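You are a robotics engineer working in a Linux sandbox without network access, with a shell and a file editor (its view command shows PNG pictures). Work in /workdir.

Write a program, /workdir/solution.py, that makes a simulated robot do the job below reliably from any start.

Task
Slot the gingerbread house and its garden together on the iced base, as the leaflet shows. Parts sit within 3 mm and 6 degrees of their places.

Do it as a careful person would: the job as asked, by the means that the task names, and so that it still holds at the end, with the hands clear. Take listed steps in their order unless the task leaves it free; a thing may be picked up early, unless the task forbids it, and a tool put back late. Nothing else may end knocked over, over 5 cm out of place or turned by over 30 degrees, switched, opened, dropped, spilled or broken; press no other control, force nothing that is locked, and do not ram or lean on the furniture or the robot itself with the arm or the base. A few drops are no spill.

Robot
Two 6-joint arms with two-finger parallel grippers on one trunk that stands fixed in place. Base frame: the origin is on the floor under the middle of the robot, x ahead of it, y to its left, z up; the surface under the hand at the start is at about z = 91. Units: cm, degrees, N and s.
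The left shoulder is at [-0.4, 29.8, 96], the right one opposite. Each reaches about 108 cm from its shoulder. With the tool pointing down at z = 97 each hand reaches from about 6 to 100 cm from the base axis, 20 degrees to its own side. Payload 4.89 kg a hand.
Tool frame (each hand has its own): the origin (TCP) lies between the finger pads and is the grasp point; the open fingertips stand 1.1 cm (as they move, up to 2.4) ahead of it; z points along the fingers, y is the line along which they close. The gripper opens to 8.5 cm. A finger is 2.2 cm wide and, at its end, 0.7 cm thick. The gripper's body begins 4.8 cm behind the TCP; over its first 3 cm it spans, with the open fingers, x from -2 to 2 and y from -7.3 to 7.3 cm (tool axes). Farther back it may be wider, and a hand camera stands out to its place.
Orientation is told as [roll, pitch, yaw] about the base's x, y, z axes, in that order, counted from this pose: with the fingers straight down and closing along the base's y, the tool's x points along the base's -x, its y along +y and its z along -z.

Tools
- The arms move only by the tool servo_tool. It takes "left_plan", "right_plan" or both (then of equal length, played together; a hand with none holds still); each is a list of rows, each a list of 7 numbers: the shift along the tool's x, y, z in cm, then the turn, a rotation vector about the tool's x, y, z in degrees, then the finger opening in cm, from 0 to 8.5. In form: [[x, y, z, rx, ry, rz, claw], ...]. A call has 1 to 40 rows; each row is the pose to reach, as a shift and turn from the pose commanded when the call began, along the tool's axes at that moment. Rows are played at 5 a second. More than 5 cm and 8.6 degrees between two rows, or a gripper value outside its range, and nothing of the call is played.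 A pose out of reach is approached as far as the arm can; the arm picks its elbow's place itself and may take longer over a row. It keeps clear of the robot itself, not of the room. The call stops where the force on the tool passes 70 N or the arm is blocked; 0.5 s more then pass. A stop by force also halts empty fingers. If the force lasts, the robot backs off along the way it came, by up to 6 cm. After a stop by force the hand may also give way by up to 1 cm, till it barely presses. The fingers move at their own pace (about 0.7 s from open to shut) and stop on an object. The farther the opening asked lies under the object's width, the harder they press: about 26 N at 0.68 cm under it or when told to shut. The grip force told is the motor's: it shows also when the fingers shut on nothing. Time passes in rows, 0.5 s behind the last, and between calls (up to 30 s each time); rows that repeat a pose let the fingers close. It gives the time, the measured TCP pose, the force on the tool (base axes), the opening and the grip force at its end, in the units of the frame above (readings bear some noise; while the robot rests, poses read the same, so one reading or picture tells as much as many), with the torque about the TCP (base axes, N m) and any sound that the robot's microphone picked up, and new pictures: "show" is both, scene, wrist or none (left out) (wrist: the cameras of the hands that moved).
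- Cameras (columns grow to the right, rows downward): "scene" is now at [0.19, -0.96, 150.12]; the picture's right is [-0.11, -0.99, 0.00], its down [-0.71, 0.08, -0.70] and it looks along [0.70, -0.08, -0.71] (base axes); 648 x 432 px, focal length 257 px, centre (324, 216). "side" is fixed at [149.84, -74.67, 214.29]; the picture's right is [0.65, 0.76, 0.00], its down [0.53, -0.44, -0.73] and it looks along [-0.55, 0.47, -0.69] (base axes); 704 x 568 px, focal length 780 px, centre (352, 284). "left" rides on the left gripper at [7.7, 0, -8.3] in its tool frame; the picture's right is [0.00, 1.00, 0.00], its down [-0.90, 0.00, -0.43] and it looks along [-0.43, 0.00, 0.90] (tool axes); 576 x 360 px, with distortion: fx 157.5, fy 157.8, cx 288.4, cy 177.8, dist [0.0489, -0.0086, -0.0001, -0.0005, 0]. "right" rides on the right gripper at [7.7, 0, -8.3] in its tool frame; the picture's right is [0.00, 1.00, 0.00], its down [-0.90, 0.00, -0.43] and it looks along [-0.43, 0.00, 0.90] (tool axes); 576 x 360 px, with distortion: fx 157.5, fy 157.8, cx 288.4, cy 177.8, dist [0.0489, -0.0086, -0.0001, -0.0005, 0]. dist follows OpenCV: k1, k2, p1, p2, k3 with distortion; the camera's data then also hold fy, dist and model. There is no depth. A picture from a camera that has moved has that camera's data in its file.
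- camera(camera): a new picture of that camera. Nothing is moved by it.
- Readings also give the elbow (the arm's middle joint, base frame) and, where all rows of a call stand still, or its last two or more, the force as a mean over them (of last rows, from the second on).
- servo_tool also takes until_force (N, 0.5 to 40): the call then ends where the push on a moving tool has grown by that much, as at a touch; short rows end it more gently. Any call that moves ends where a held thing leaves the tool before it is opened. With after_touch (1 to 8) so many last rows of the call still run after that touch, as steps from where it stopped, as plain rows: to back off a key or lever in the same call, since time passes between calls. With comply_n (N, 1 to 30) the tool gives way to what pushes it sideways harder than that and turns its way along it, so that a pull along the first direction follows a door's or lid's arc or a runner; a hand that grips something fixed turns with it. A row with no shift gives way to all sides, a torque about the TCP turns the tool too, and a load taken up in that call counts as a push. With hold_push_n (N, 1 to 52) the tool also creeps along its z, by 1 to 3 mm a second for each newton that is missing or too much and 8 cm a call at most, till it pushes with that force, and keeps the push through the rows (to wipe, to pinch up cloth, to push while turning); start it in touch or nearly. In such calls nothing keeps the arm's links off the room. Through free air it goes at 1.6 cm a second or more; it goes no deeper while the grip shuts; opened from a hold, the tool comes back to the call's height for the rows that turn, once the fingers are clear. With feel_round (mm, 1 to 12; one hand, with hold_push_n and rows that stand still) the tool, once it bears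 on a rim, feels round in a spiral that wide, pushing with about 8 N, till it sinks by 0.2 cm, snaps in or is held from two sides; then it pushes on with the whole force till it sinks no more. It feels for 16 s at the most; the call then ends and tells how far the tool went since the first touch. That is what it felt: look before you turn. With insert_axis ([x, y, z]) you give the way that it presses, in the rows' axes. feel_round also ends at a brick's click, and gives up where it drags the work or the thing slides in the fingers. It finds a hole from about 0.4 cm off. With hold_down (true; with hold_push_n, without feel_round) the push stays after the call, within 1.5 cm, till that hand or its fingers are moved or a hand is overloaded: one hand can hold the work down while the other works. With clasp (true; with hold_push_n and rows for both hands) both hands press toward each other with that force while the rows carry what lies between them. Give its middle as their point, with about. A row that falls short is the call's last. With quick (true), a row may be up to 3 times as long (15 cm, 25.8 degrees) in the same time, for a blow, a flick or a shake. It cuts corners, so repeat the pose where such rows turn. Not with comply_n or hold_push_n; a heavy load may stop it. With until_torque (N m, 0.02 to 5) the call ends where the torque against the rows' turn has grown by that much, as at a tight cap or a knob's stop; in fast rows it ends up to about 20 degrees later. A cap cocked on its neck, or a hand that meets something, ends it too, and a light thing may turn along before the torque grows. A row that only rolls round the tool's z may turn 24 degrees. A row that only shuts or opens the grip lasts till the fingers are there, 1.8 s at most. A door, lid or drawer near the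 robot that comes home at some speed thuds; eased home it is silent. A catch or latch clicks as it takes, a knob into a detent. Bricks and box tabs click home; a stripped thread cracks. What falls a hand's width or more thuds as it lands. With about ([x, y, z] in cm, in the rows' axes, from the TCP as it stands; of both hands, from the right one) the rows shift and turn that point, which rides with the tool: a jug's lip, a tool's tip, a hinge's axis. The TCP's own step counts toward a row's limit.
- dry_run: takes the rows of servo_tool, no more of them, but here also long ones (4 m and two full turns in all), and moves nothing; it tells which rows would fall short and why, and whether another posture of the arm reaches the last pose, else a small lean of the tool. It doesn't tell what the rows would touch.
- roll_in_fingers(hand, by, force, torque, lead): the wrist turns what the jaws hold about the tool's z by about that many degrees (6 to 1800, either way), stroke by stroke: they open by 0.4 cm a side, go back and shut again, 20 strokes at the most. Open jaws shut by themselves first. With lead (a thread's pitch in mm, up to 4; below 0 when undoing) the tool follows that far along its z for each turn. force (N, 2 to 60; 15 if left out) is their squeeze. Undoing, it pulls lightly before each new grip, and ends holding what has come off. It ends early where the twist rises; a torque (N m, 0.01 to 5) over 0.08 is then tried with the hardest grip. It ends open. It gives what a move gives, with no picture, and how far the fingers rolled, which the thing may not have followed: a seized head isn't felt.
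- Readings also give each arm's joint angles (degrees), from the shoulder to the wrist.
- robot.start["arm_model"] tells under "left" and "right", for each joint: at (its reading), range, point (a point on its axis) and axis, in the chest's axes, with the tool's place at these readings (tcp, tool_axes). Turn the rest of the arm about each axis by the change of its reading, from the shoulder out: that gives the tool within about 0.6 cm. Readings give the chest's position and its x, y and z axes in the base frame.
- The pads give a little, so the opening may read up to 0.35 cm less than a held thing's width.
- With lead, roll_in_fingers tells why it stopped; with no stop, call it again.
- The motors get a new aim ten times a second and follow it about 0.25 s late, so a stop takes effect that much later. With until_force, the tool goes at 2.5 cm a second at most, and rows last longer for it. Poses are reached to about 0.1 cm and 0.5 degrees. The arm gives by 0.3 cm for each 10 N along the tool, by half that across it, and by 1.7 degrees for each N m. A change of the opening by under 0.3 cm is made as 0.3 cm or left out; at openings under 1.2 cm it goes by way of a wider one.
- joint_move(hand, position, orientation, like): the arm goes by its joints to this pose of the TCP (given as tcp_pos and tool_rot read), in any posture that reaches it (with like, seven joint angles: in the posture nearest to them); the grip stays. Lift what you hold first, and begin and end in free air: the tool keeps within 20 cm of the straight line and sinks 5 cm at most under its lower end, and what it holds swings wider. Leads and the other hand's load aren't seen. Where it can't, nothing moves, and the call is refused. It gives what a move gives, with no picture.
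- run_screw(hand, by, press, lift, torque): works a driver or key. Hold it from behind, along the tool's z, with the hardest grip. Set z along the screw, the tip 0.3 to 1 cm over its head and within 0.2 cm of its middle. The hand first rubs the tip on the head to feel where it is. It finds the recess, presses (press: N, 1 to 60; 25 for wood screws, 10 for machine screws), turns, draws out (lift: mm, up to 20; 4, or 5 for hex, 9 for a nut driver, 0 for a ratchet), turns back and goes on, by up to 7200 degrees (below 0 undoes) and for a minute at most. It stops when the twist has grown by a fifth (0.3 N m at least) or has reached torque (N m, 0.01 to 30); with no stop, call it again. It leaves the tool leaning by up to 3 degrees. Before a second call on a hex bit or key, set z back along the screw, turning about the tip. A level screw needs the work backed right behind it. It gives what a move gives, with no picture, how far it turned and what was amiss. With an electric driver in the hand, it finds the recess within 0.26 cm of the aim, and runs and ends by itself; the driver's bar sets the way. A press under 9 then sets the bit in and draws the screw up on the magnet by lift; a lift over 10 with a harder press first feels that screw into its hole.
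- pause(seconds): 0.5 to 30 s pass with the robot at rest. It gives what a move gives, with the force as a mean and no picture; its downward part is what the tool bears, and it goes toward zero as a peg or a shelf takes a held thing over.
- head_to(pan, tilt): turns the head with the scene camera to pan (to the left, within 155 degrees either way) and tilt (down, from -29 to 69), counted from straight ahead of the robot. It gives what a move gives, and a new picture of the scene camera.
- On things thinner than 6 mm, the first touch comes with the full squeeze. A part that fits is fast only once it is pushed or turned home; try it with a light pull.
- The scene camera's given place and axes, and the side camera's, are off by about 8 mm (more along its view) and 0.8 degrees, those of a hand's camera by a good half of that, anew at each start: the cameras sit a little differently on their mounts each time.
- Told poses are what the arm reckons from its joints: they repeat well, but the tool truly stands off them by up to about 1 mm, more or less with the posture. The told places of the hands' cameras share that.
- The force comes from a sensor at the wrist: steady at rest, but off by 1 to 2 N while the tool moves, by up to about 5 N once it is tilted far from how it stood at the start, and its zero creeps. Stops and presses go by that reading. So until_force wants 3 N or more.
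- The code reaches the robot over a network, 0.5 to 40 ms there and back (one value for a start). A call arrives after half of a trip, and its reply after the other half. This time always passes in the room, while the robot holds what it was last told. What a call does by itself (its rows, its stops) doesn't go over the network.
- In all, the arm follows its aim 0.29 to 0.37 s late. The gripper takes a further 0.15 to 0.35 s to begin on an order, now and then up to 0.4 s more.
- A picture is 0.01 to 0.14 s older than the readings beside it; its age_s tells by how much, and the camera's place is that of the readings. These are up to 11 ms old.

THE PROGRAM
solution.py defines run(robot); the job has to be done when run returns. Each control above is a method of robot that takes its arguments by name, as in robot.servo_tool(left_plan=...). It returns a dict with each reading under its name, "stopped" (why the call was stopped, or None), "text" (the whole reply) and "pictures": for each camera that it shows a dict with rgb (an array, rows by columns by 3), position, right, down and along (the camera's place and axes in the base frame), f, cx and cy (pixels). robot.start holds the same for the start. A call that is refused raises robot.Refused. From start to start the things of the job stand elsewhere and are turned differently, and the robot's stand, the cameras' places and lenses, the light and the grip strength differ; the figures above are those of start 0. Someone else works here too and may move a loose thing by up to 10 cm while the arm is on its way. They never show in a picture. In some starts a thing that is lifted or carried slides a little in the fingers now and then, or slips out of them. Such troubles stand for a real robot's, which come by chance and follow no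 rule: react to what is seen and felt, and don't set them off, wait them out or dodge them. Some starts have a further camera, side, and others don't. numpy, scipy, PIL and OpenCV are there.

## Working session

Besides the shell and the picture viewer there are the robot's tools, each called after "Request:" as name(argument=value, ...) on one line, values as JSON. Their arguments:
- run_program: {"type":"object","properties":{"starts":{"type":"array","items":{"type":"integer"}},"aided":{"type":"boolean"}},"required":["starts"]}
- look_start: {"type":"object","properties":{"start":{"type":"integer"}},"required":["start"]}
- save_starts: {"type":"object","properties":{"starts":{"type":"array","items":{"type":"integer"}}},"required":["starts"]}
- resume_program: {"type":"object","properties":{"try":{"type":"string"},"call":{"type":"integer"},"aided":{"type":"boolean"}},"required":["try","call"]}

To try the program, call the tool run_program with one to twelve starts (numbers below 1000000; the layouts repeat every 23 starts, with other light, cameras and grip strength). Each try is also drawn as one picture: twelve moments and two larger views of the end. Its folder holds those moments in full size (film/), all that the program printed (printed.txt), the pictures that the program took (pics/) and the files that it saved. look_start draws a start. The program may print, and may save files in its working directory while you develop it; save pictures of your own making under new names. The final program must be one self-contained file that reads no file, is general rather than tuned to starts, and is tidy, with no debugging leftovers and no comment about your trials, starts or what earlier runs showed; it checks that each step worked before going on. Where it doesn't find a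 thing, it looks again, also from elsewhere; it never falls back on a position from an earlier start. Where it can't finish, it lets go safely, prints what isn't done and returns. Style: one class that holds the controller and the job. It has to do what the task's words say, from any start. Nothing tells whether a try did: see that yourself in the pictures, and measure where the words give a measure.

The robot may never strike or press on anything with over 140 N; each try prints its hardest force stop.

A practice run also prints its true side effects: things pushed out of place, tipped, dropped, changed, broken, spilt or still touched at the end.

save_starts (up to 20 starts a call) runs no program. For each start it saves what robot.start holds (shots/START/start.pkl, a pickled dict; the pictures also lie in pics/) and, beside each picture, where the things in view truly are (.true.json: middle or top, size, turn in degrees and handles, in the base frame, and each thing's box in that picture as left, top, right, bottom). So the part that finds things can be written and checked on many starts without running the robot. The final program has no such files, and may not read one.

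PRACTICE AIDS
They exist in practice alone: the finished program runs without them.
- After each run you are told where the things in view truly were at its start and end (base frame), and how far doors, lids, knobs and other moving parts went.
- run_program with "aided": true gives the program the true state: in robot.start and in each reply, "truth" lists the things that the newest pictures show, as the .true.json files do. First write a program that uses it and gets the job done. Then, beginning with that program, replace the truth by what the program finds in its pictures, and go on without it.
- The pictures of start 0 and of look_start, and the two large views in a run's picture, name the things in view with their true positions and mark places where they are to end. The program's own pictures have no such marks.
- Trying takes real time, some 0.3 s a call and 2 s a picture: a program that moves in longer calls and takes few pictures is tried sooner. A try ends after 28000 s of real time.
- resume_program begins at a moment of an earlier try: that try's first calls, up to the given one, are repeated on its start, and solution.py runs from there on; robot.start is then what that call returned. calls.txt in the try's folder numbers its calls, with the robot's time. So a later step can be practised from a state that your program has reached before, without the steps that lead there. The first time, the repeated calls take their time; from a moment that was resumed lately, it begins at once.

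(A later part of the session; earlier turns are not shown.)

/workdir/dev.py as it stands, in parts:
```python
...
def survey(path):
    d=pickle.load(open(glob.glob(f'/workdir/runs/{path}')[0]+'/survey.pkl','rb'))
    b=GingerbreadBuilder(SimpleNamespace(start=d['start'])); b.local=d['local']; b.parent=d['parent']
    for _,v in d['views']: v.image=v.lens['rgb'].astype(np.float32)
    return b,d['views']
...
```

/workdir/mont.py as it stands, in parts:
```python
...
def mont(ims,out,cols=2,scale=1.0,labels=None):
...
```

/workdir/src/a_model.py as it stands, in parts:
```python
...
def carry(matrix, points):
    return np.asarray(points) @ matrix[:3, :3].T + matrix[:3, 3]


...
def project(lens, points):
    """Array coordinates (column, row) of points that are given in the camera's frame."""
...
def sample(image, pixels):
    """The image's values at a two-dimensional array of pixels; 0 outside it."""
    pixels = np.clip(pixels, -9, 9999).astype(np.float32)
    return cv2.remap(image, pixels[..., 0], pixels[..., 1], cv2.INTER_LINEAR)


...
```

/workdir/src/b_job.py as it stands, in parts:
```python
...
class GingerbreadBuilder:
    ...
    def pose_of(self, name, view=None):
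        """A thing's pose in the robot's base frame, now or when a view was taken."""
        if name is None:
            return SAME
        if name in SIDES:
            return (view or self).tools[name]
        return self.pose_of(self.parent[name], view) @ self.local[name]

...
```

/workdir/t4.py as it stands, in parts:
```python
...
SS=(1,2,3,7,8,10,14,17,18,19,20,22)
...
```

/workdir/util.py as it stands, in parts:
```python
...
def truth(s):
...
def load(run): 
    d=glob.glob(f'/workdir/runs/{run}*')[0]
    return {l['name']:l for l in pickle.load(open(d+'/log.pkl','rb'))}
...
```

```bash
cd /workdir && cat src/b_job.py src/c_run.py src/z_debug.py mk dev.py util.py t4.py
```

```text
# ---------------------------------------------------------------- the job

# Where each part stands in its rack, in the frame of the board that carries both racks.
RACKED = {
    "wall 1": (0, -9, 0.3), "wall 2": (0, -4.5, 0.3),
    "door gable": (0, 0, 1.5), "window gable": (0, 4.5, 1.5),
    "fence 1": (50, -3.25, 1.5), "fence 2": (60, -3.25, 1.5),
    "lower tree half 1": (50, 0.95, 1.5), "lower tree half 2": (60, 0.95, 1.5),
    "pointed tree half 1": (50, 5.15, 0.3), "pointed tree half 2": (60, 5.15, 0.3),
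    "candy stick": (55, -12.4, 1.4)}
LOOSE = ("roof 1", "roof 2", "red lollipop", "yellow lollipop")
TABLE_MIDDLE = np.array([64.0, 3.0, BOARD_TOP])
TABLE_REACH = np.array([36.0, 62.0])
FULL_GAP = 8.5


def kind_of(name):
    return name.rstrip(" 12")


def spread(*numbers):
    return np.array(numbers, float)


class GingerbreadBuilder:
    """Keeps a model of the table, moves the arms through it and builds the house."""

    def __init__(self, robot):
        self.robot = robot
        self.tools, self.gaps, self.forces = {}, {}, {}
        self.openings = dict.fromkeys(SIDES, FULL_GAP)
        self.parent, self.local = {}, {}
        self.read(robot.start)
        self.put("table", pose((0, 0, TABLE_TOP)))
        for hand in SIDES:
            self.put(hand + " camera", self.told_pose(robot.start["pictures"][hand]), hand)

    # ------------------------------------------------------------ the model of the table

    def put(self, name, world_pose, parent=None):
        """Notes where a thing is; from now on it rides with its parent."""
        self.local[name] = inv(self.pose_of(parent)) @ world_pose
        self.parent[name] = parent

    def pose_of(self, name, view=None):
        """A thing's pose in the robot's base frame, now or when a view was taken."""
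        if name is None:
            return SAME
        if name in SIDES:
            return (view or self).tools[name]
        return self.pose_of(self.parent[name], view) @ self.local[name]

    def middle_of(self, name):
        corners = np.vstack([p.corners for p in self.pieces_of(name)])
        return carry(self.pose_of(name), (corners.min(0) + corners.max(0)) / 2)

    def pieces_of(self, name, view=None):
        if name in SIDES:
            return gripper(round((view or self).gaps[name], 1))
        return SHAPES.get(kind_of(name), [])

    def riders(self, name):
        return [n for n, parent in self.parent.items() if parent == name and self.pieces_of(n)]

    def clearance(self, hand, joints, gap, limit, ignore=(), load=()):
        """How near the arm, and the points of a load (tool frame), come to anything else."""
        tool, balls = arm_at(hand, joints)
        points = carry(tool, np.vstack([gripper_points(round(gap, 1)), *load]))
        radii = np.r_[np.zeros(len(points)), balls[:, 3]]
        points = np.vstack([points, balls[:, :3]])
        other = self.other(hand)
        for name in [*self.local, other]:
            if name not in ignore and self.parent.get(name) != hand and self.pieces_of(name):
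                limit = distance_to(self.pieces_of(name), carry(inv(self.pose_of(name)), points),
                                    radii, limit)
        others = arm_at(other, self.joints[other])[1]
        return min(limit, (norm(balls[:, None, :3] - others[:, :3], axis=2)
                           - balls[:, 3:] - others[:, 3]).min() - 3)

    @staticmethod
    def other(hand):
        return "left" if hand == "right" else "right"

    # ------------------------------------------------------------ moving

    def read(self, reply):
        self.joints = {hand: np.delete(reply[hand + "_joint angles"], 2) for hand in SIDES}
        for hand in SIDES:
            turn = Rotation.from_euler("xyz", reply[hand + "_tool_rot"], degrees=True)
            self.tools[hand] = pose(reply[hand + "_tcp_pos"],
                                    turn.as_rotvec(degrees=True)) @ FINGERS_DOWN
            self.gaps[hand] = reply[hand + "_finger_gap"]
            self.forces[hand] = np.array(reply.get(hand + "_mean force")
                                         or reply[hand + "_contact_force"])

    def play(self, hand, rows, **options):
        """Plays rows of six numbers with the opening that the hand is to have."""
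        plan = [[*map(float, row), float(self.openings[hand])] for row in rows]
        reply = self.robot.servo_tool(**{hand + "_plan": plan}, **options)
        self.read(reply)
        return reply

    def leg(self, hand, start, end):
        """Joint angles from start to end, one set for each row, setting off and ending gently."""
        tools = [arm_at(hand, joints)[0] for joints in np.linspace(start, end, 9)]
        steps = np.array([numbers_of(inv(a) @ b) for a, b in zip(tools, tools[1:])])
        rows = 8 * max(norm(steps[:, :3], axis=1).max() / 4.2, norm(steps[:, 3:], axis=1).max() / 7.4,
                       np.abs(end - start).max() / 8 / 9)
        count = int(rows * np.pi / 2) + 2
        return [start + (end - start) * (1 - np.cos(np.pi * k / count)) / 2
                for k in range(1, count + 1)]

    def raised(self, hand, tool, rise):
        """Joint angles for the tool so much higher, drawn in toward the shoulder if need be."""
        inward = unit((SHOULDER * (1, -SIDES[hand], 1) - tool[:3, 3]) * (1, 1, 0))
        for drawn_in in range(0, rise + 1, 2):
            joints = joints_for(hand, pose(rise * UP + drawn_in * inward) @ tool)
            if joints is not None:
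                return joints
        return None

    def route(self, hand, goal):
        """Rows of joint angles that lead to the goal clear of everything, or None."""
        start, first, last = self.tools[hand], self.joints[hand], joints_for(hand, goal)
        if last is None:
            return None
        load = [carry(self.local[name], p.points[::2])
                for name in self.riders(hand) for p in self.pieces_of(name)]
        gap = self.gaps[hand] if load else self.openings[hand]
        ends = [(tool[:3, 3], self.clearance(hand, joints, gap, 2.5, load=load))
                for tool, joints in ((start, first), (goal, last))]

        @lru_cache(maxsize=None)
        def is_free(a, b):
            length = norm(arm_at(hand, a)[0][:3, 3] - arm_at(hand, b)[0][:3, 3])
            count = int(max(length / 2, np.abs(np.subtract(a, b)).max() / 8)) + 2
            for joints in np.linspace(a, b, count + 1)[1:]:
                tcp = arm_at(hand, joints)[0][:3, 3]
                need = min(2.5, *(room - 0.1 + 0.12 * norm(tcp - at) for at, room in ends))
                if self.clearance(hand, joints, gap, need, load=load) < need:
                    return False
            return True

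        for up, down in sorted(product((0, 4, 8, 13, 19, 26), repeat=2), key=sum):
            stops = [first, self.raised(hand, start, up) if up else first,
                     self.raised(hand, goal, down), last]
            if any(joints is None for joints in stops):
                continue
            legs = [(a, b) for a, b in zip(stops, stops[1:]) if np.abs(a - b).max() > 0.01]
            if all(is_free(tuple(a), tuple(b)) for a, b in legs):
                return [joints for a, b in legs for joints in self.leg(hand, a, b)] + [last]
        return None

    def travel(self, hand, goal):
        """Takes the tool to the goal through free air; tells whether it got there."""
        route = self.route(hand, goal)
        if route is None:
            return False
        tools = [arm_at(hand, joints)[0] for joints in route]
        while tools:
            rows = []
            while tools and len(rows) < 40 and not (rows and norm(rows[-1][3:]) > 140):
                rows.append(numbers_of(inv(self.tools[hand]) @ tools.pop(0)))
            if self.play(hand, rows)["stopped"]:
                return False
        miss = numbers_of(inv(self.tools[hand]) @ goal)
        return norm(miss[:3]) < 0.6 and norm(miss[3:]) < 2

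    def park(self, hand):
        rest = pose((39, 64 * SIDES[hand], 127), (0, 0, 30 * SIDES[hand])) @ FINGERS_DOWN
        return norm(self.tools[hand][:3, 3] - rest[:3, 3]) < 1 or self.travel(hand, rest)

    # ------------------------------------------------------------ seeing

    @staticmethod
    def told_pose(picture):
        return from_axes(picture["position"], picture["along"], picture["down"])

    def view_from(self, camera, picture):
        image = picture["rgb"].astype(np.float32)
        return SimpleNamespace(camera=camera + " camera", lens=picture, image=image, maps=None,
                               rows=180 if camera in SIDES else len(image),
                               tools=dict(self.tools), gaps=dict(self.gaps))

    def snap(self, hand):
        reply = self.play(hand, np.zeros((2, 6)), show="wrist")
        return self.view_from(hand, reply["pictures"][hand])

    def overview(self, pan=0):
        reply = self.robot.head_to(pan=pan, tilt=42)
        self.read(reply)
        self.put("scene camera", self.told_pose(reply["pictures"]["scene"]))
        return self.view_from("scene", reply["pictures"]["scene"])

    def look(self, hand, point, offset, roll=None):
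        """A list of one view of the point from about that offset, or of none if there is no way."""
        inward = unit((SHOULDER * (1, -SIDES[hand], 1) - point) * (1, 1, 0))
        wish = np.r_[self.joints[hand][:5], self.joints[hand][5] if roll is None else roll]
        choices = []
        for lean, farther, turn in product((0, 0.25, 0.5, 0.9), (1, 1.25, 1.6), range(0, 360, 30)):
            away = unit(unit(offset) + lean * inward) * norm(offset) * farther
            tool = (from_axes(point + away, -away, (0, 1, 0)) @ pose(turn=(0, 0, turn))
                    @ pose(-self.local[hand + " camera"][:3, 3]))
            joints = joints_for(hand, tool)
            if joints is not None and joints[2] > 25:
                choices.append((4 * lean + 5 * farther + norm(joints - wish) / 90, joints, tool))
        for _, joints, tool in sorted(choices, key=lambda choice: choice[0])[:60]:
            if self.clearance(hand, joints, self.openings[hand], 3) >= 3 and self.travel(hand, tool):
                return [self.snap(hand)]
        return []

    def cast(self, view, rays):
        """How far rays from the camera run in the model, and the colours that they meet."""
        eye = self.pose_of(view.camera, view)[:3, 3]
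        runs, colours = np.full(len(rays), np.inf), np.zeros(len(rays), int)
        for name in [*self.local, *SIDES]:
            into = inv(self.pose_of(name, view))
            origin, turned = carry(into, eye), rays @ into[:3, :3].T
            for p in self.pieces_of(name, view):
                which, run = hits(p, origin, turned)
                nearer = run < runs[which]
                runs[which[nearer]], colours[which[nearer]] = run[nearer], p.colour
        return runs, colours

    def edges(self, name, view, reach):
        """Pairs the thing's edges, where the model says that they show, with the picture's."""
        pieces = self.pieces_of(name, view)[{"base": slice(2, None)}.get(name, slice(None))]
        pieces = [p for p in pieces if p.colour != COLOUR_NUMBER["unknown"]]
        points = np.vstack([p.points for p in pieces])
        camera = self.pose_of(view.camera, view)
        to_camera = inv(camera) @ self.pose_of(name, view)
        seen = carry(to_camera, points)
        rays = unit(seen)
        across = unit(np.cross(rays, np.vstack([p.directions for p in pieces]) @ to_camera[:3, :3].T))
        pixels = project(view.lens, seen)
        keep = np.flatnonzero((rays[:, 2] > 0.42) & np.all(pixels > reach + 3, axis=1)
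                              & np.all(pixels < np.array(view.image.shape[1::-1]) - reach - 4, axis=1))

        def either_side(width):
            turned = np.vstack([unit(rays[keep] + sign * width * across[keep]) for sign in (-1, 1)])
            runs, colours = self.cast(view, turned @ camera[:3, :3].T)
            return runs.reshape(2, -1).min(0), colours.reshape(2, -1).T

        runs, colours = either_side(1e-4)
        shows = ((np.abs(runs - norm(seen[keep], axis=1)) < 0.15) & (colours[:, 0] != colours[:, 1])
                 & np.all(colours != COLOUR_NUMBER["unknown"], axis=1))
        keep, colours = keep[shows], colours[shows]
        single = np.unique((pixels[keep] / 1.5).round(), axis=0, return_index=True)[1]
        keep, colours = keep[single], colours[single]
        lone = np.all(either_side(1.6 / view.lens["f"])[1] == colours, axis=1)
        keep, colours = keep[lone], colours[lone]
        if not len(keep):
            return None
        along = project(view.lens, seen[keep] + 0.01 * np.cross(across[keep], rays[keep])) - pixels[keep]
        normals = unit(along[:, ::-1] * (1, -1))
        aside = project(view.lens, seen[keep] + 0.01 * across[keep]) - pixels[keep]
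        normals *= np.sign((normals * aside).sum(1))[:, None]
        offsets, found = find_edges(view.image, pixels[keep], normals, colours, reach)
        return SimpleNamespace(name=name, view=view, points=points[keep][found], count=len(keep),
                               normals=normals[found],
                               pixels=(pixels[keep] + offsets[:, None] * normals)[found])

    def edge_errors(self, edges):
        view = edges.view
        to_camera = inv(self.pose_of(view.camera, view)) @ self.pose_of(edges.name, view)
        return ((project(view.lens, carry(to_camera, edges.points)) - edges.pixels)
                * edges.normals).sum(1)

    def fit(self, spreads, views, reach=4, seen=None):
        """Adjusts the poses of things, each by about its spread, till their edges match the views.

        Gives the share of the edges that then match.
        """
        before = {name: self.local[name] for name in spreads}
        numbers, pairs = np.zeros(6 * len(spreads)), []

        def errors(trial):
            for name, six in zip(spreads, trial.reshape(-1, 6)):
                self.local[name] = before[name] @ step(six)
            return np.concatenate([self.edge_errors(edges) for edges in pairs])

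        for width in [r for r in (12, 7, 4) if r <= reach] + [2.5, 2]:
            pairs = [edges for name in seen or spreads for view in views
                     if (edges := self.edges(name, view, width))]
            if not pairs:
                return 0.0
            numbers = solve(errors, np.concatenate(list(spreads.values())), numbers)
            errors(numbers)
        return (np.abs(errors(numbers)) < 0.8).sum() / max(sum(edges.count for edges in pairs), 12)

    def probes(self, name, members):
        """Points in and round a thing (its own frame) that should show a colour, or should not."""
        inside, outside = {}, {}
        for member in members:
            at = inv(self.pose_of(name)) @ self.pose_of(member)
            for p in self.pieces_of(member):
                colour, spokes = list(COLOURS)[p.colour], p.points - p.centre
                if colour not in ("wood", "white") or member == "base":
                    inside.setdefault(colour, []).append(carry(at, p.centre + 0.7 * spokes))
                    if len(members) == 1 and colour != "white":
                        outside.setdefault(colour, []).append(p.points + 0.8 * unit(spokes * (1, 1, 0)))
        probes = []
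        for groups, weight in ((inside, 1), (outside, -0.7)):
            for colour, points in groups.items():
                points = np.vstack(points)
                points = points[np.random.default_rng(0).permutation(len(points))[:60]]
                probes.append((colour, points, weight / len(points) / len(inside)))
        return probes

    def scan(self, name, views, around, extent, heights, yaws, members=None, avoid=()):
        """Tries a thing all over an area and leaves it where its colours fit best; gives that fit."""
        cell = 0.4
        probes = self.probes(name, members or [name])
        border = int(max(norm(points[:, :2], axis=1).max() for _, points, _ in probes) / cell) + 2
        counts = (np.broadcast_to(extent, 2) / cell).astype(int)
        grid = np.stack(np.meshgrid(*[centre + cell * np.arange(-n - border, n + border + 1)
                                      for centre, n in zip(around, counts)], indexing="ij"), -1)
        rows, columns = 2 * counts + 1
        places = grid[border:-border, border:-border]

        @lru_cache(maxsize=None)
        def layer(colour, z):
            total, weight = 0.0, 0.1
            for view in views:
                view.maps = view.maps or colour_maps(view.image)
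                seen = carry(inv(self.pose_of(view.camera, view)),
                             np.dstack([grid, np.full(grid.shape[:2], z)]))
                pixels = project(view.lens, seen)
                shows = (unit(seen)[..., 2] > 0.42) * sample(np.ones_like(view.image[:view.rows, :, 0]), pixels)
                total, weight = total + shows * sample(view.maps[colour], pixels), weight + shows
            return (total / weight).astype(np.float32)

        taken = sum(norm(places - point[:2], axis=2) < 6 for point in avoid)
        best = (-np.inf,)
        for height, yaw in product(heights, yaws):
            score = np.zeros((rows, columns), np.float32) - taken
            for colour, points, weight in probes:
                for x, y, z in carry(pose((0, 0, height), (0, 0, yaw)), points):
                    i, j = border + round(x / cell), border + round(y / cell)
                    score += weight * layer(colour, round(z * 2) / 2)[i:i + rows, j:j + columns]
            if score.max() > best[0]:
                best = score.max(), pose((*places.reshape(-1, 2)[score.argmax()], height), (0, 0, yaw))
        self.put(name, best[1])
        return best[0]


def run(robot):
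    GingerbreadBuilder(robot).build()


import pickle, time
def run(robot):
    np.set_printoptions(suppress=True,precision=2,linewidth=170)
    b=GingerbreadBuilder(robot); views=[]
    T=robot.start.get('truth')
    for h in SIDES: b.park(h)
    v=b.overview(); views.append(('scene',v))
    b.put('board',SAME); b.put('base',SAME)
    for n,p in RACKED.items(): b.put(n,pose(p),'board')
    b.put('leaflet',SAME,'board')
    t=time.process_time()
    print('board',b.scan('board',[v],(72,34),(22,28),[BOARD_TOP],np.arange(-115,-64,1.5),list(RACKED)),numbers_of(b.pose_of('board')),time.process_time()-t)
    print('base',b.scan('base',[v],(56,5),(24,32),[94.6],np.arange(0,360,3)),numbers_of(b.pose_of('base')),time.process_time()-t)
    for h in SIDES:
        c=b.pose_of('base')[:3,3]
        for off,roll in (((0,0,26),0),((-11,0,21),90),((0,11,21),140),((9,0,22),20),((0,-11,21),-70),((0,0,19),-140)):
            for w in b.look(h,c,np.array(off,float),roll): views.append((h+' base',w)); pass
        c=carry(b.pose_of('board'),(0,-2,5) if h=='left' else (55,-2,4))
        for off in ((-14,6,24),(5,-7,27)):
            for w in b.look(h,c,np.array(off,float)): views.append((h+' rack',w)); pass
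        b.park(h)
    print(len(views))
    for _,w in views: w.maps=None; w.image=None
    pickle.dump(dict(views=views,local=b.local,parent=b.parent,start={k:v for k,v in robot.start.items()}),open('survey.pkl','wb'))
#!/bin/bash
cd /workdir
if [ "$1" = final ]; then cat src/a_model.py src/b_job.py src/c_run.py > solution.py
else cat src/a_model.py src/b_job.py src/c_run.py src/${1:-z_debug}.py > solution.py; fi
python3 -c "import solution"
import sys,glob,pickle,importlib,time
import numpy as np, cv2
from types import SimpleNamespace
sys.path.insert(0,'/workdir')
src=''.join(open(f'/workdir/src/{f}.py').read() for f in ('a_model','b_job'))
exec(compile(src,'core','exec'),globals())
from util import truth,start,load
from mont import mont
np.set_printoptions(suppress=True,precision=2,linewidth=170)
def survey(path):
    d=pickle.load(open(glob.glob(f'/workdir/runs/{path}')[0]+'/survey.pkl','rb'))
    b=GingerbreadBuilder(SimpleNamespace(start=d['start'])); b.local=d['local']; b.parent=d['parent']
    for _,v in d['views']: v.image=v.lens['rgb'].astype(np.float32)
    return b,d['views']
def overlay(b,v,names,reach=2,s=2,gain=1.0,crop=None,wire=False):
    im=cv2.resize(np.clip(v.image[:,:,::-1]*gain,0,255).astype(np.uint8),None,fx=s,fy=s,interpolation=cv2.INTER_CUBIC)
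    allp=[]
    for n in names:
        tc=inv(b.pose_of(v.camera,v))@b.pose_of(n,v)
        if wire:
            for p in b.pieces_of(n,v):
                X=carry(tc,p.points); X=X[X[:,2]>0.5]
                for q in project(v.lens,X): cv2.circle(im,tuple(((q+.5)*s-.5).round().astype(int).tolist()),0,(0,255,255),-1); allp.append(q)
            continue
        e=b.edges(n,v,reach)
        if not e: continue
        P=project(v.lens,carry(tc,e.points)); err=b.edge_errors(e)
        for p,q,r in zip(P,e.pixels,err):
            a=tuple(((p+.5)*s-.5).round().astype(int).tolist()); c=tuple(((q+.5)*s-.5).round().astype(int).tolist())
            cv2.line(im,a,c,(255,0,255),1); cv2.circle(im,a,0 if s<3 else 1,(0,255,0) if abs(r)<.8 else (0,0,255),-1); allp.append(p)
    if crop and allp:
        c=((np.min(allp,0)+np.max(allp,0))/2*s).astype(int); h=crop*s//2
        im=cv2.copyMakeBorder(im,h,h,h,h,0)[c[1]:c[1]+2*h,c[0]:c[0]+2*h]
    return im
def showmaps(v):
    m=colour_maps(v.image); im=np.zeros_like(v.image)
    for k,c in dict(ginger=(0,100,200),green=(0,255,0),pink=(255,0,255),red=(0,0,255),yellow=(0,255,255),hole=(255,100,0),white=(50,50,50)).items(): im+=m[k][...,None]*np.array(c,np.float32)
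    return im.clip(0,255).astype(np.uint8)
import json,glob,pickle,numpy as np
def truth(s):
    d={}
    out=[]
    seen=set()
    for f in sorted(glob.glob(f'/workdir/shots/{s}/pics/*.true.json')):
        for t in json.load(open(f))['things']:
            k=(t['name'],tuple(t['centre']))
            if k not in seen:
                seen.add(k); out.append(t)
    return sorted(out,key=lambda t:t['name'])
def start(s): return pickle.load(open(f'/workdir/shots/{s}/start.pkl','rb'))
import cv2
def load(run): 
    d=glob.glob(f'/workdir/runs/{run}*')[0]
    return {l['name']:l for l in pickle.load(open(d+'/log.pkl','rb'))}
def proj(p,X):
    d=np.atleast_2d(X)-p['position']
    x=d@p['right']/(d@p['along']); y=d@p['down']/(d@p['along'])
    if 'dist' in p:
        k1,k2,p1,p2,k3=p['dist']; r2=x*x+y*y; k=1+k1*r2+k2*r2**2+k3*r2**3
        x,y=x*k+2*p1*x*y+p2*(r2+2*x*x),y*k+p1*(r2+2*y*y)+2*p2*x*y
    return np.stack([p['cx']+p['f']*x,p['cy']+p.get('fy',p['f'])*y],-1)
def ortho(p,O,U,V,ur,vr,s=40,grid=True,gain=1.0):
    u=np.arange(ur[0],ur[1],1/s); v=np.arange(vr[1],vr[0],-1/s)
    X=np.array(O)+u[None,:,None]*np.array(U)+v[:,None,None]*np.array(V)
    uv=proj(p,X.reshape(-1,3)).reshape(len(v),len(u),2).astype(np.float32)-0.5
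    im=cv2.remap(np.ascontiguousarray(p['rgb'][:,:,::-1]),uv[...,0],uv[...,1],cv2.INTER_CUBIC)
    im=np.clip(im*float(gain),0,255).astype(np.uint8)
    if grid:
        o=im.copy()
        for a in range(int(np.ceil(ur[0])),int(ur[1])+1):
            x=int(round((a-ur[0])*s)); cv2.line(o,(x,0),(x,im.shape[0]),(255,255,0),1); cv2.putText(im,str(a),(x+2,12),0,0.4,(0,0,255),1)
        for a in range(int(np.ceil(vr[0])),int(vr[1])+1):
            y=int(round((vr[1]-a)*s)); cv2.line(o,(0,y),(im.shape[1],y),(255,255,0),1); cv2.putText(im,str(a),(2,y-2),0,0.4,(0,0,255),1)
        im=cv2.addWeighted(im,0.75,o,0.25,0)
    return im
from scipy.spatial.transform import Rotation as Rot
def fixcam(p,v):
    R=np.stack([p['right'],p['down'],p['along']],1); R2=R@Rot.from_rotvec(v[3:],degrees=True).as_matrix()
    return dict(p,position=p['position']+R@v[:3],right=R2[:,0],down=R2[:,1],along=R2[:,2])
CAL12={'left':np.array([-0.295,0.675,-0.298,0.163,-0.371,0.457]),'right':np.array([0.187,-0.208,-0.51,0.247,-0.01,-0.301])}
from dev import *
def cal(b,V):
    for h in SIDES:
        vs=[v for n,v in V if n==h+' base']; cam=h+' camera'
        if h=='left':
            T=b.pose_of('base'); y=numbers_of(T)[5]
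            b.scan('base',vs[:1],T[:2,3],4,[94.6],y+np.arange(-6,7,2)); b.fit({'base':spread(2,2,1,4,4,3)},vs[:1],7)
        b.fit({'base':spread(1,1,1,3,3,2),cam:spread(.5,.5,.5,.5,.5,.5)},vs,12,seen=['base'])
        b.fit({'base':spread(1,1,1,3,3,2),cam:spread(.5,.5,.5,.5,.5,.5)},vs,2,seen=['base',h])
SS=(1,2,3,7,8,10,14,17,18,19,20,22)
if __name__=='__main__':
  D={n:[] for n in RACKED}; ims=[]; ALL={}
  for s in SS:
    b,V=survey(f'010_start{s}'); cal(b,V); t=time.time()
    vs=[v for n,v in V if 'rack' in n]; T=b.pose_of('board'); y=numbers_of(T)[5]
    sc=b.scan('board',vs,T[:2,3],7,[BOARD_TOP],y+np.arange(-7,7.1,.7),list(RACKED)); p1=numbers_of(b.pose_of('board'))
    q=b.fit({'board':spread(1,1,.2,.2,.2,1)},vs,7,seen=list(RACKED))
    tr=[x for x in truth(s) if 'door' in x['name']][0]
    print(s,'%.2f %.2f'%(sc,q),p1[[0,1,5]],numbers_of(b.pose_of('board')),tr['centre'],tr['yaw'],'%.1f s'%(time.time()-t))
    for n in RACKED:
        q=b.fit({n:spread(.3,.3,.3,1,1,1)},vs,2); D[n].append(np.r_[numbers_of(inv(pose(RACKED[n]))@b.local[n]),q])
    if s==18: ims=[overlay(b,v,list(RACKED)[:4] if k<2 else list(RACKED)[4:],s=4,crop=200,gain=1.2) for k,v in enumerate(vs)]
    ALL[s]=(b.local,b.parent)
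  pickle.dump(ALL,open('cal010.pkl','wb'))
  for n in D: print(n,np.median(D[n],0),np.std(D[n],0))
  mont(ims,'pics/a.png',2)
```

```bash
cd /workdir; ls runs shots | head -100
```

```text
runs:
003_start12
004_start12
005_start12
006_start12
007_start12
008_start12
009_start0
009_start15
010_start1
010_start10
010_start14
010_start17
010_start18
010_start19
010_start2
010_start20
010_start22
010_start3
010_start7
010_start8

shots:
0
1
10
11
12
13
14
15
16
17
18
19
2
20
21
22
3
4
5
6
7
8
9
```

View /workdir/start0/pics/000_side.png

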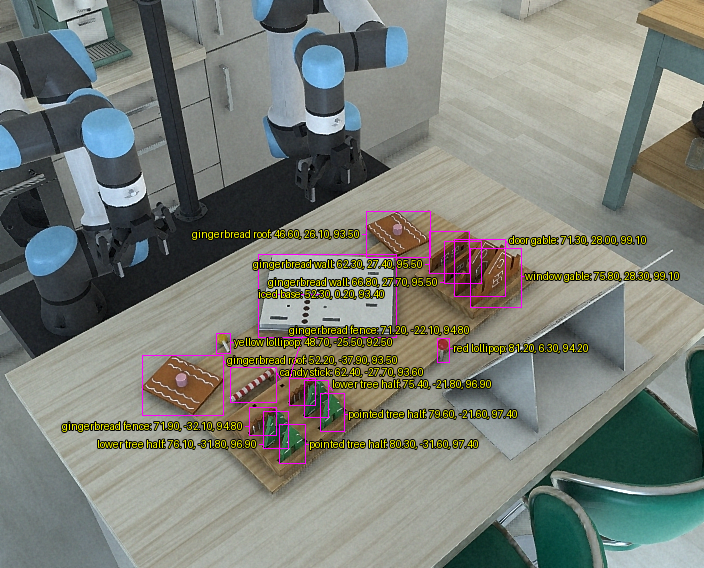

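View /workdir/start0/pics/000_scene.png

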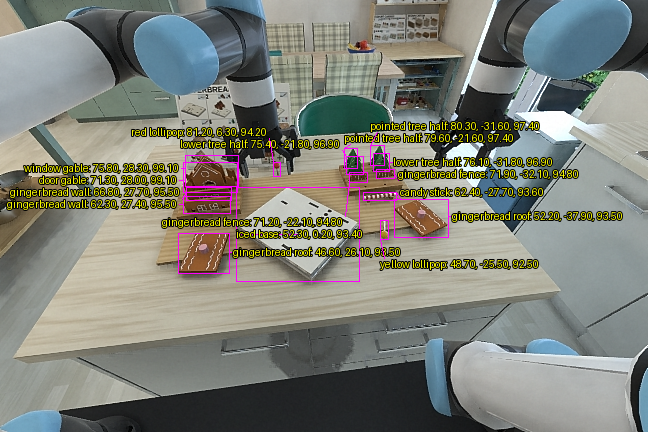

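```bash
cd /workdir && python3 -c "
from util import *
for t in truth(0): print(t)
print()
for s in range(23):
    print(s,[(t['name'][:6],t['centre'],t.get('yaw'),t.get('tilt')) for t in truth(s) if any(k in t['name'] for k in ('lolli','roof','base'))])
"; ls runs/010_start1; ls shots/0 shots/0/pics
```

```text
{'name': 'candy stick', 'centre': [62.4, -27.7, 93.6], 'size': [1.2, 11.0, 1.2], 'yaw': 4.0, 'tilt': 0, 'foot_top_z': [93.0, 94.2], 'box': [131, 204, 181, 213]}
{'name': 'door gable', 'centre': [71.3, 28.0, 99.1], 'size': [16.0, 0.8, 13.1], 'yaw': -86.0, 'tilt': 0, 'foot_top_z': [92.5, 105.6], 'box': [346, 235, 424, 259]}
{'name': 'gingerbread fence', 'centre': [71.2, -22.1, 94.8], 'size': [6.0, 0.8, 4.5], 'yaw': -86.0, 'tilt': 0, 'foot_top_z': [92.5, 97.0], 'box': [170, 235, 200, 248]}
{'name': 'gingerbread fence', 'centre': [71.9, -32.1, 94.8], 'size': [6.0, 0.8, 4.5], 'yaw': -86.0, 'tilt': 0, 'foot_top_z': [92.5, 97.0], 'box': [130, 238, 162, 250]}
{'name': 'gingerbread roof', 'centre': [46.6, 26.1, 93.5], 'size': [9.8, 13.0, 2.6], 'yaw': -97.0, 'tilt': 0, 'foot_top_z': [92.2, 94.8], 'box': [358, 103, 432, 172]}
{'name': 'gingerbread roof', 'centre': [52.2, -37.9, 93.5], 'size': [9.8, 13.0, 2.6], 'yaw': -70.0, 'tilt': 0, 'foot_top_z': [92.2, 94.8], 'box': [46, 130, 137, 199]}
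{'name': 'gingerbread wall', 'centre': [66.8, 27.7, 95.5], 'size': [12.8, 0.8, 6.0], 'yaw': -86.0, 'tilt': 0, 'foot_top_z': [92.5, 98.5], 'box': [377, 220, 421, 237]}
{'name': 'gingerbread wall', 'centre': [62.3, 27.4, 95.5], 'size': [12.8, 0.8, 6.0], 'yaw': -86.0, 'tilt': 0, 'foot_top_z': [92.5, 98.5], 'box': [361, 205, 426, 222]}
{'name': 'iced base', 'centre': [52.3, 0.2, 93.4], 'size': [29.0, 23.0, 2.4], 'yaw': 46.0, 'tilt': 0, 'foot_top_z': [92.2, 94.6], 'box': [181, 69, 351, 234]}
{'name': 'lower tree half', 'centre': [75.4, -21.8, 96.9], 'size': [6.4, 0.8, 8.7], 'yaw': -86.0, 'tilt': 0, 'foot_top_z': [92.5, 101.2], 'box': [176, 247, 194, 260]}
{'name': 'lower tree half', 'centre': [76.1, -31.8, 96.9], 'size': [6.4, 0.8, 8.7], 'yaw': -86.0, 'tilt': 0, 'foot_top_z': [92.5, 101.2], 'box': [135, 249, 168, 266]}
{'name': 'pointed tree half', 'centre': [79.6, -21.6, 97.4], 'size': [6.4, 0.8, 9.8], 'yaw': -86.0, 'tilt': 0, 'foot_top_z': [92.5, 102.3]}
{'name': 'pointed tree half', 'centre': [80.3, -31.6, 97.4], 'size': [6.4, 0.8, 9.8], 'yaw': -86.0, 'tilt': 0, 'foot_top_z': [92.5, 102.3], 'box': [157, 260, 174, 264]}
{'name': 'red lollipop', 'centre': [81.2, 6.3, 94.2], 'size': [2.4, 2.3, 6.4], 'yaw': 178.0, 'tilt': 0, 'foot_top_z': [91.0, 97.4], 'box': [292, 253, 299, 273]}
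{'name': 'window gable', 'centre': [75.8, 28.3, 99.1], 'size': [16.0, 0.8, 13.1], 'yaw': -86.0, 'tilt': 0, 'foot_top_z': [92.5, 105.6], 'box': [345, 248, 417, 279]}
{'name': 'yellow lollipop', 'centre': [48.7, -25.5, 92.5], 'size': [2.4, 2.3, 6.4], 'yaw': 42.0, 'tilt': 102, 'foot_top_z': [90.4, 94.6], 'box': [140, 137, 156, 167]}

0 [('ginger', [46.6, 26.1, 93.5], -97.0, 0), ('ginger', [52.2, -37.9, 93.5], -70.0, 0), ('iced b', [52.3, 0.2, 93.4], 46.0, 0), ('red lo', [81.2, 6.3, 94.2], 178.0, 0), ('yellow', [48.7, -25.5, 92.5], 42.0, 102)]
1 [('ginger', [56.7, 30.2, 93.5], -76.0, 0), ('ginger', [57.1, -22.8, 93.4], 60.0, 8), ('iced b', [65.8, 7.9, 93.4], -88.0, 0), ('red lo', [88.3, -7.8, 93.0], 52.0, 80), ('yellow', [81.2, -7.7, 93.0], 8.0, 80)]
2 [('ginger', [48.5, 5.5, 93.1], -20.0, 6), ('ginger', [50.3, -22.2, 93.1], 7.0, 9), ('iced b', [68.5, 1.5, 93.4], -89.0, 0), ('red lo', [85.6, -39.5, 91.8], -104.0, 80), ('yellow', [52.2, -11.9, 92.5], 121.0, 66)]
3 [('ginger', [57.2, 46.8, 93.5], 141.0, 0), ('ginger', [44.0, -11.9, 93.5], -127.0, 8), ('iced b', [44.4, 17.0, 93.2], 113.0, 3), ('red lo', [68.5, 8.3, 93.0], 156.0, 80), ('yellow', [73.9, -1.2, 93.0], -123.0, 80)]
4 [('ginger', [57.0, 41.7, 93.5], 50.0, 0), ('ginger', [50.5, -24.4, 93.5], 175.0, 0), ('iced b', [53.4, 13.4, 93.4], -29.0, 0), ('red lo', [82.7, -5.9, 92.6], -66.0, 106), ('yellow', [78.2, 6.1, 93.0], -67.0, 80)]
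5 [('ginger', [40.0, 33.8, 93.5], 64.0, 0), ('ginger', [45.6, -18.9, 93.4], -25.0, 8), ('iced b', [52.1, 9.6, 93.4], -82.0, 0), ('red lo', [59.6, -11.2, 93.0], 51.0, 80), ('yellow', [54.0, -33.6, 92.6], -25.0, 104)]
6 [('ginger', [53.3, 41.8, 93.3], 68.0, 8), ('ginger', [54.0, -25.4, 93.3], 122.0, 7), ('iced b', [60.6, 9.6, 93.4], -73.0, 0), ('red lo', [87.1, -5.5, 93.0], -145.0, 80), ('yellow', [83.8, 1.3, 93.0], 132.0, 80)]
7 [('ginger', [57.1, 33.1, 93.5], -131.0, 0), ('ginger', [51.5, -30.5, 93.5], 105.0, 0), ('iced b', [48.8, 2.7, 93.4], 39.0, 4), ('red lo', [83.1, -15.0, 94.2], -167.0, 0), ('yellow', [79.5, 2.9, 93.0], 147.0, 80)]
8 [('ginger', [52.9, 40.3, 93.5], 7.0, 0), ('ginger', [42.1, -3.6, 93.0], -154.0, 6), ('iced b', [64.7, 15.5, 93.4], 87.0, 0), ('red lo', [78.5, -24.5, 94.2], 119.0, 0), ('yellow', [48.1, 9.6, 93.0], 32.0, 80)]
9 [('ginger', [43.3, 26.8, 93.3], 145.0, 7), ('ginger', [42.8, -30.8, 93.2], -180.0, 10), ('iced b', [43.9, -3.1, 93.3], -30.0, 4), ('red lo', [65.6, 1.5, 93.0], 23.0, 80), ('yellow', [68.6, -44.4, 94.2], -3.0, 0)]
10 [('ginger', [48.3, 42.5, 93.5], -46.0, 0), ('ginger', [82.3, -24.2, 93.0], 1.0, 7), ('iced b', [60.6, 6.8, 93.4], -158.0, 0), ('red lo', [54.1, -29.5, 93.0], -69.0, 80), ('yellow', [54.0, -34.8, 92.5], 175.0, 66)]
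11 [('ginger', [49.0, 33.4, 93.3], 54.0, 7), ('ginger', [50.0, -26.5, 93.5], 30.0, 0), ('iced b', [49.9, 1.4, 93.4], 69.0, 4), ('red lo', [84.8, -14.6, 94.2], -61.0, 0), ('yellow', [68.8, -38.5, 94.2], 1.0, 0)]
12 [('ginger', [40.8, 35.6, 93.5], 87.0, 0), ('ginger', [48.3, -11.4, 93.5], 112.0, 0), ('iced b', [59.2, 13.2, 93.4], -81.0, 0), ('red lo', [64.0, -22.6, 93.0], 5.0, 80), ('yellow', [76.1, 3.7, 93.0], -94.0, 80)]
13 [('ginger', [52.6, 26.6, 93.5], 58.0, 0), ('ginger', [42.5, -29.7, 93.5], 90.0, 0), ('iced b', [59.0, -9.3, 93.4], -98.0, 0), ('red lo', [47.5, -40.6, 93.0], -161.0, 80), ('yellow', [75.9, -23.7, 94.2], -46.0, 0)]
14 [('ginger', [39.2, 29.3, 93.1], -109.0, 6), ('ginger', [40.7, -30.2, 93.4], 105.0, 8), ('iced b', [43.4, -0.6, 93.4], 119.0, 0), ('red lo', [75.3, -36.4, 93.8], 88.0, 32), ('yellow', [72.2, -4.9, 93.0], 129.0, 80)]
15 [('ginger', [48.9, 33.3, 93.4], -93.0, 10), ('ginger', [48.4, -31.4, 93.5], -98.0, 0), ('iced b', [47.4, 11.4, 93.3], 85.0, 6), ('red lo', [79.7, -34.7, 94.2], -160.0, 0), ('yellow', [63.7, -13.0, 93.0], 125.0, 80)]
16 [('ginger', [42.8, 38.6, 93.0], -16.0, 6), ('ginger', [48.1, -20.3, 93.5], -50.0, 0), ('iced b', [53.0, 13.6, 93.4], 2.0, 0), ('red lo', [75.7, -6.1, 93.0], 137.0, 80), ('yellow', [45.2, -2.0, 92.4], -64.0, 97)]
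17 [('ginger', [64.5, 40.7, 93.5], 163.0, 0), ('ginger', [56.8, -18.1, 93.5], -139.0, 0), ('iced b', [54.7, 11.1, 93.3], -90.0, 5), ('red lo', [72.3, -10.1, 94.3], 173.0, 52), ('yellow', [74.7, -34.4, 94.2], 142.0, 0)]
18 [('ginger', [50.2, 39.2, 93.3], -156.0, 8), ('ginger', [45.1, -14.8, 93.1], 154.0, 7), ('iced b', [56.8, 12.1, 93.4], 11.0, 0), ('red lo', [80.4, 12.0, 93.0], -99.0, 80), ('yellow', [84.2, 4.4, 92.5], -85.0, 66)]
19 [('ginger', [44.5, 30.0, 93.5], -27.0, 0), ('ginger', [45.6, -35.5, 93.3], -125.0, 7), ('iced b', [42.4, -3.3, 93.4], 25.0, 4), ('red lo', [66.8, -16.6, 93.0], -117.0, 80), ('yellow', [59.4, -43.9, 92.6], 15.0, 104)]
20 [('ginger', [47.5, 48.7, 93.1], 134.0, 6), ('ginger', [48.5, -6.2, 93.1], 61.0, 6), ('iced b', [52.0, 19.3, 93.4], -15.0, 0), ('red lo', [69.4, -15.3, 94.2], 82.0, 0), ('yellow', [78.4, -14.5, 92.5], -112.0, 101)]
21 [('ginger', [42.6, 33.2, 93.2], -151.0, 8), ('ginger', [49.5, -29.2, 93.0], -5.0, 7), ('iced b', [49.9, -2.7, 93.4], -81.0, 0), ('red lo', [76.8, 10.3, 93.0], 29.0, 80), ('yellow', [74.9, -4.7, 93.0], 151.0, 80)]
22 [('ginger', [48.7, 40.9, 93.5], -167.0, 0), ('ginger', [40.9, -23.1, 93.5], 145.0, 0), ('iced b', [64.8, 3.3, 93.4], 88.0, 0), ('red lo', [47.1, 11.6, 93.0], -9.0, 80), ('yellow', [40.9, -6.7, 92.5], -140.0, 100)]
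calls.txt
film
film.png
pics
printed.txt
solution.py
survey.pkl
shots/0:
pics
start.pkl

shots/0/pics:
000_left.json
000_left.png
000_left.true.json
000_right.json
000_right.png
000_right.true.json
000_scene.json
000_scene.png
000_scene.true.json
000_side.json
000_side.png
000_side.true.json
```

```bash
cd /workdir && cat > t5.py <<'EOF'
from t4 import *
C=pickle.load(open('cal010.pkl','rb'))
ims=[];sc=[]
for s in SS:
    b,V=survey(f'010_start{s}'); b.local,b.parent=C[s]
    v=V[0][1]; sc.append(v.lens['rgb'][:,:,::-1].copy())
    T=inv(b.pose_of(v.camera,v))@b.pose_of('board')
    u=np.linspace(-13,34,470); w=np.linspace(1.05,-0.05,340)
    X=np.stack([np.broadcast_to(u,(340,470)),np.broadcast_to(16.5+7.5*w[:,None],(340,470)),np.broadcast_to(-1+30.5*w[:,None],(340,470))],-1)
    ims.append(sample(v.image,project(v.lens,carry(T,X)))[:,:,::-1].astype(np.uint8))
mont(ims,'pics/a.png',4,1,[str(s) for s in SS]); mont(sc,'pics/b.png',3,1,[str(s) for s in SS])
EOF
python3 t5.py
```

```text
(no output)
```

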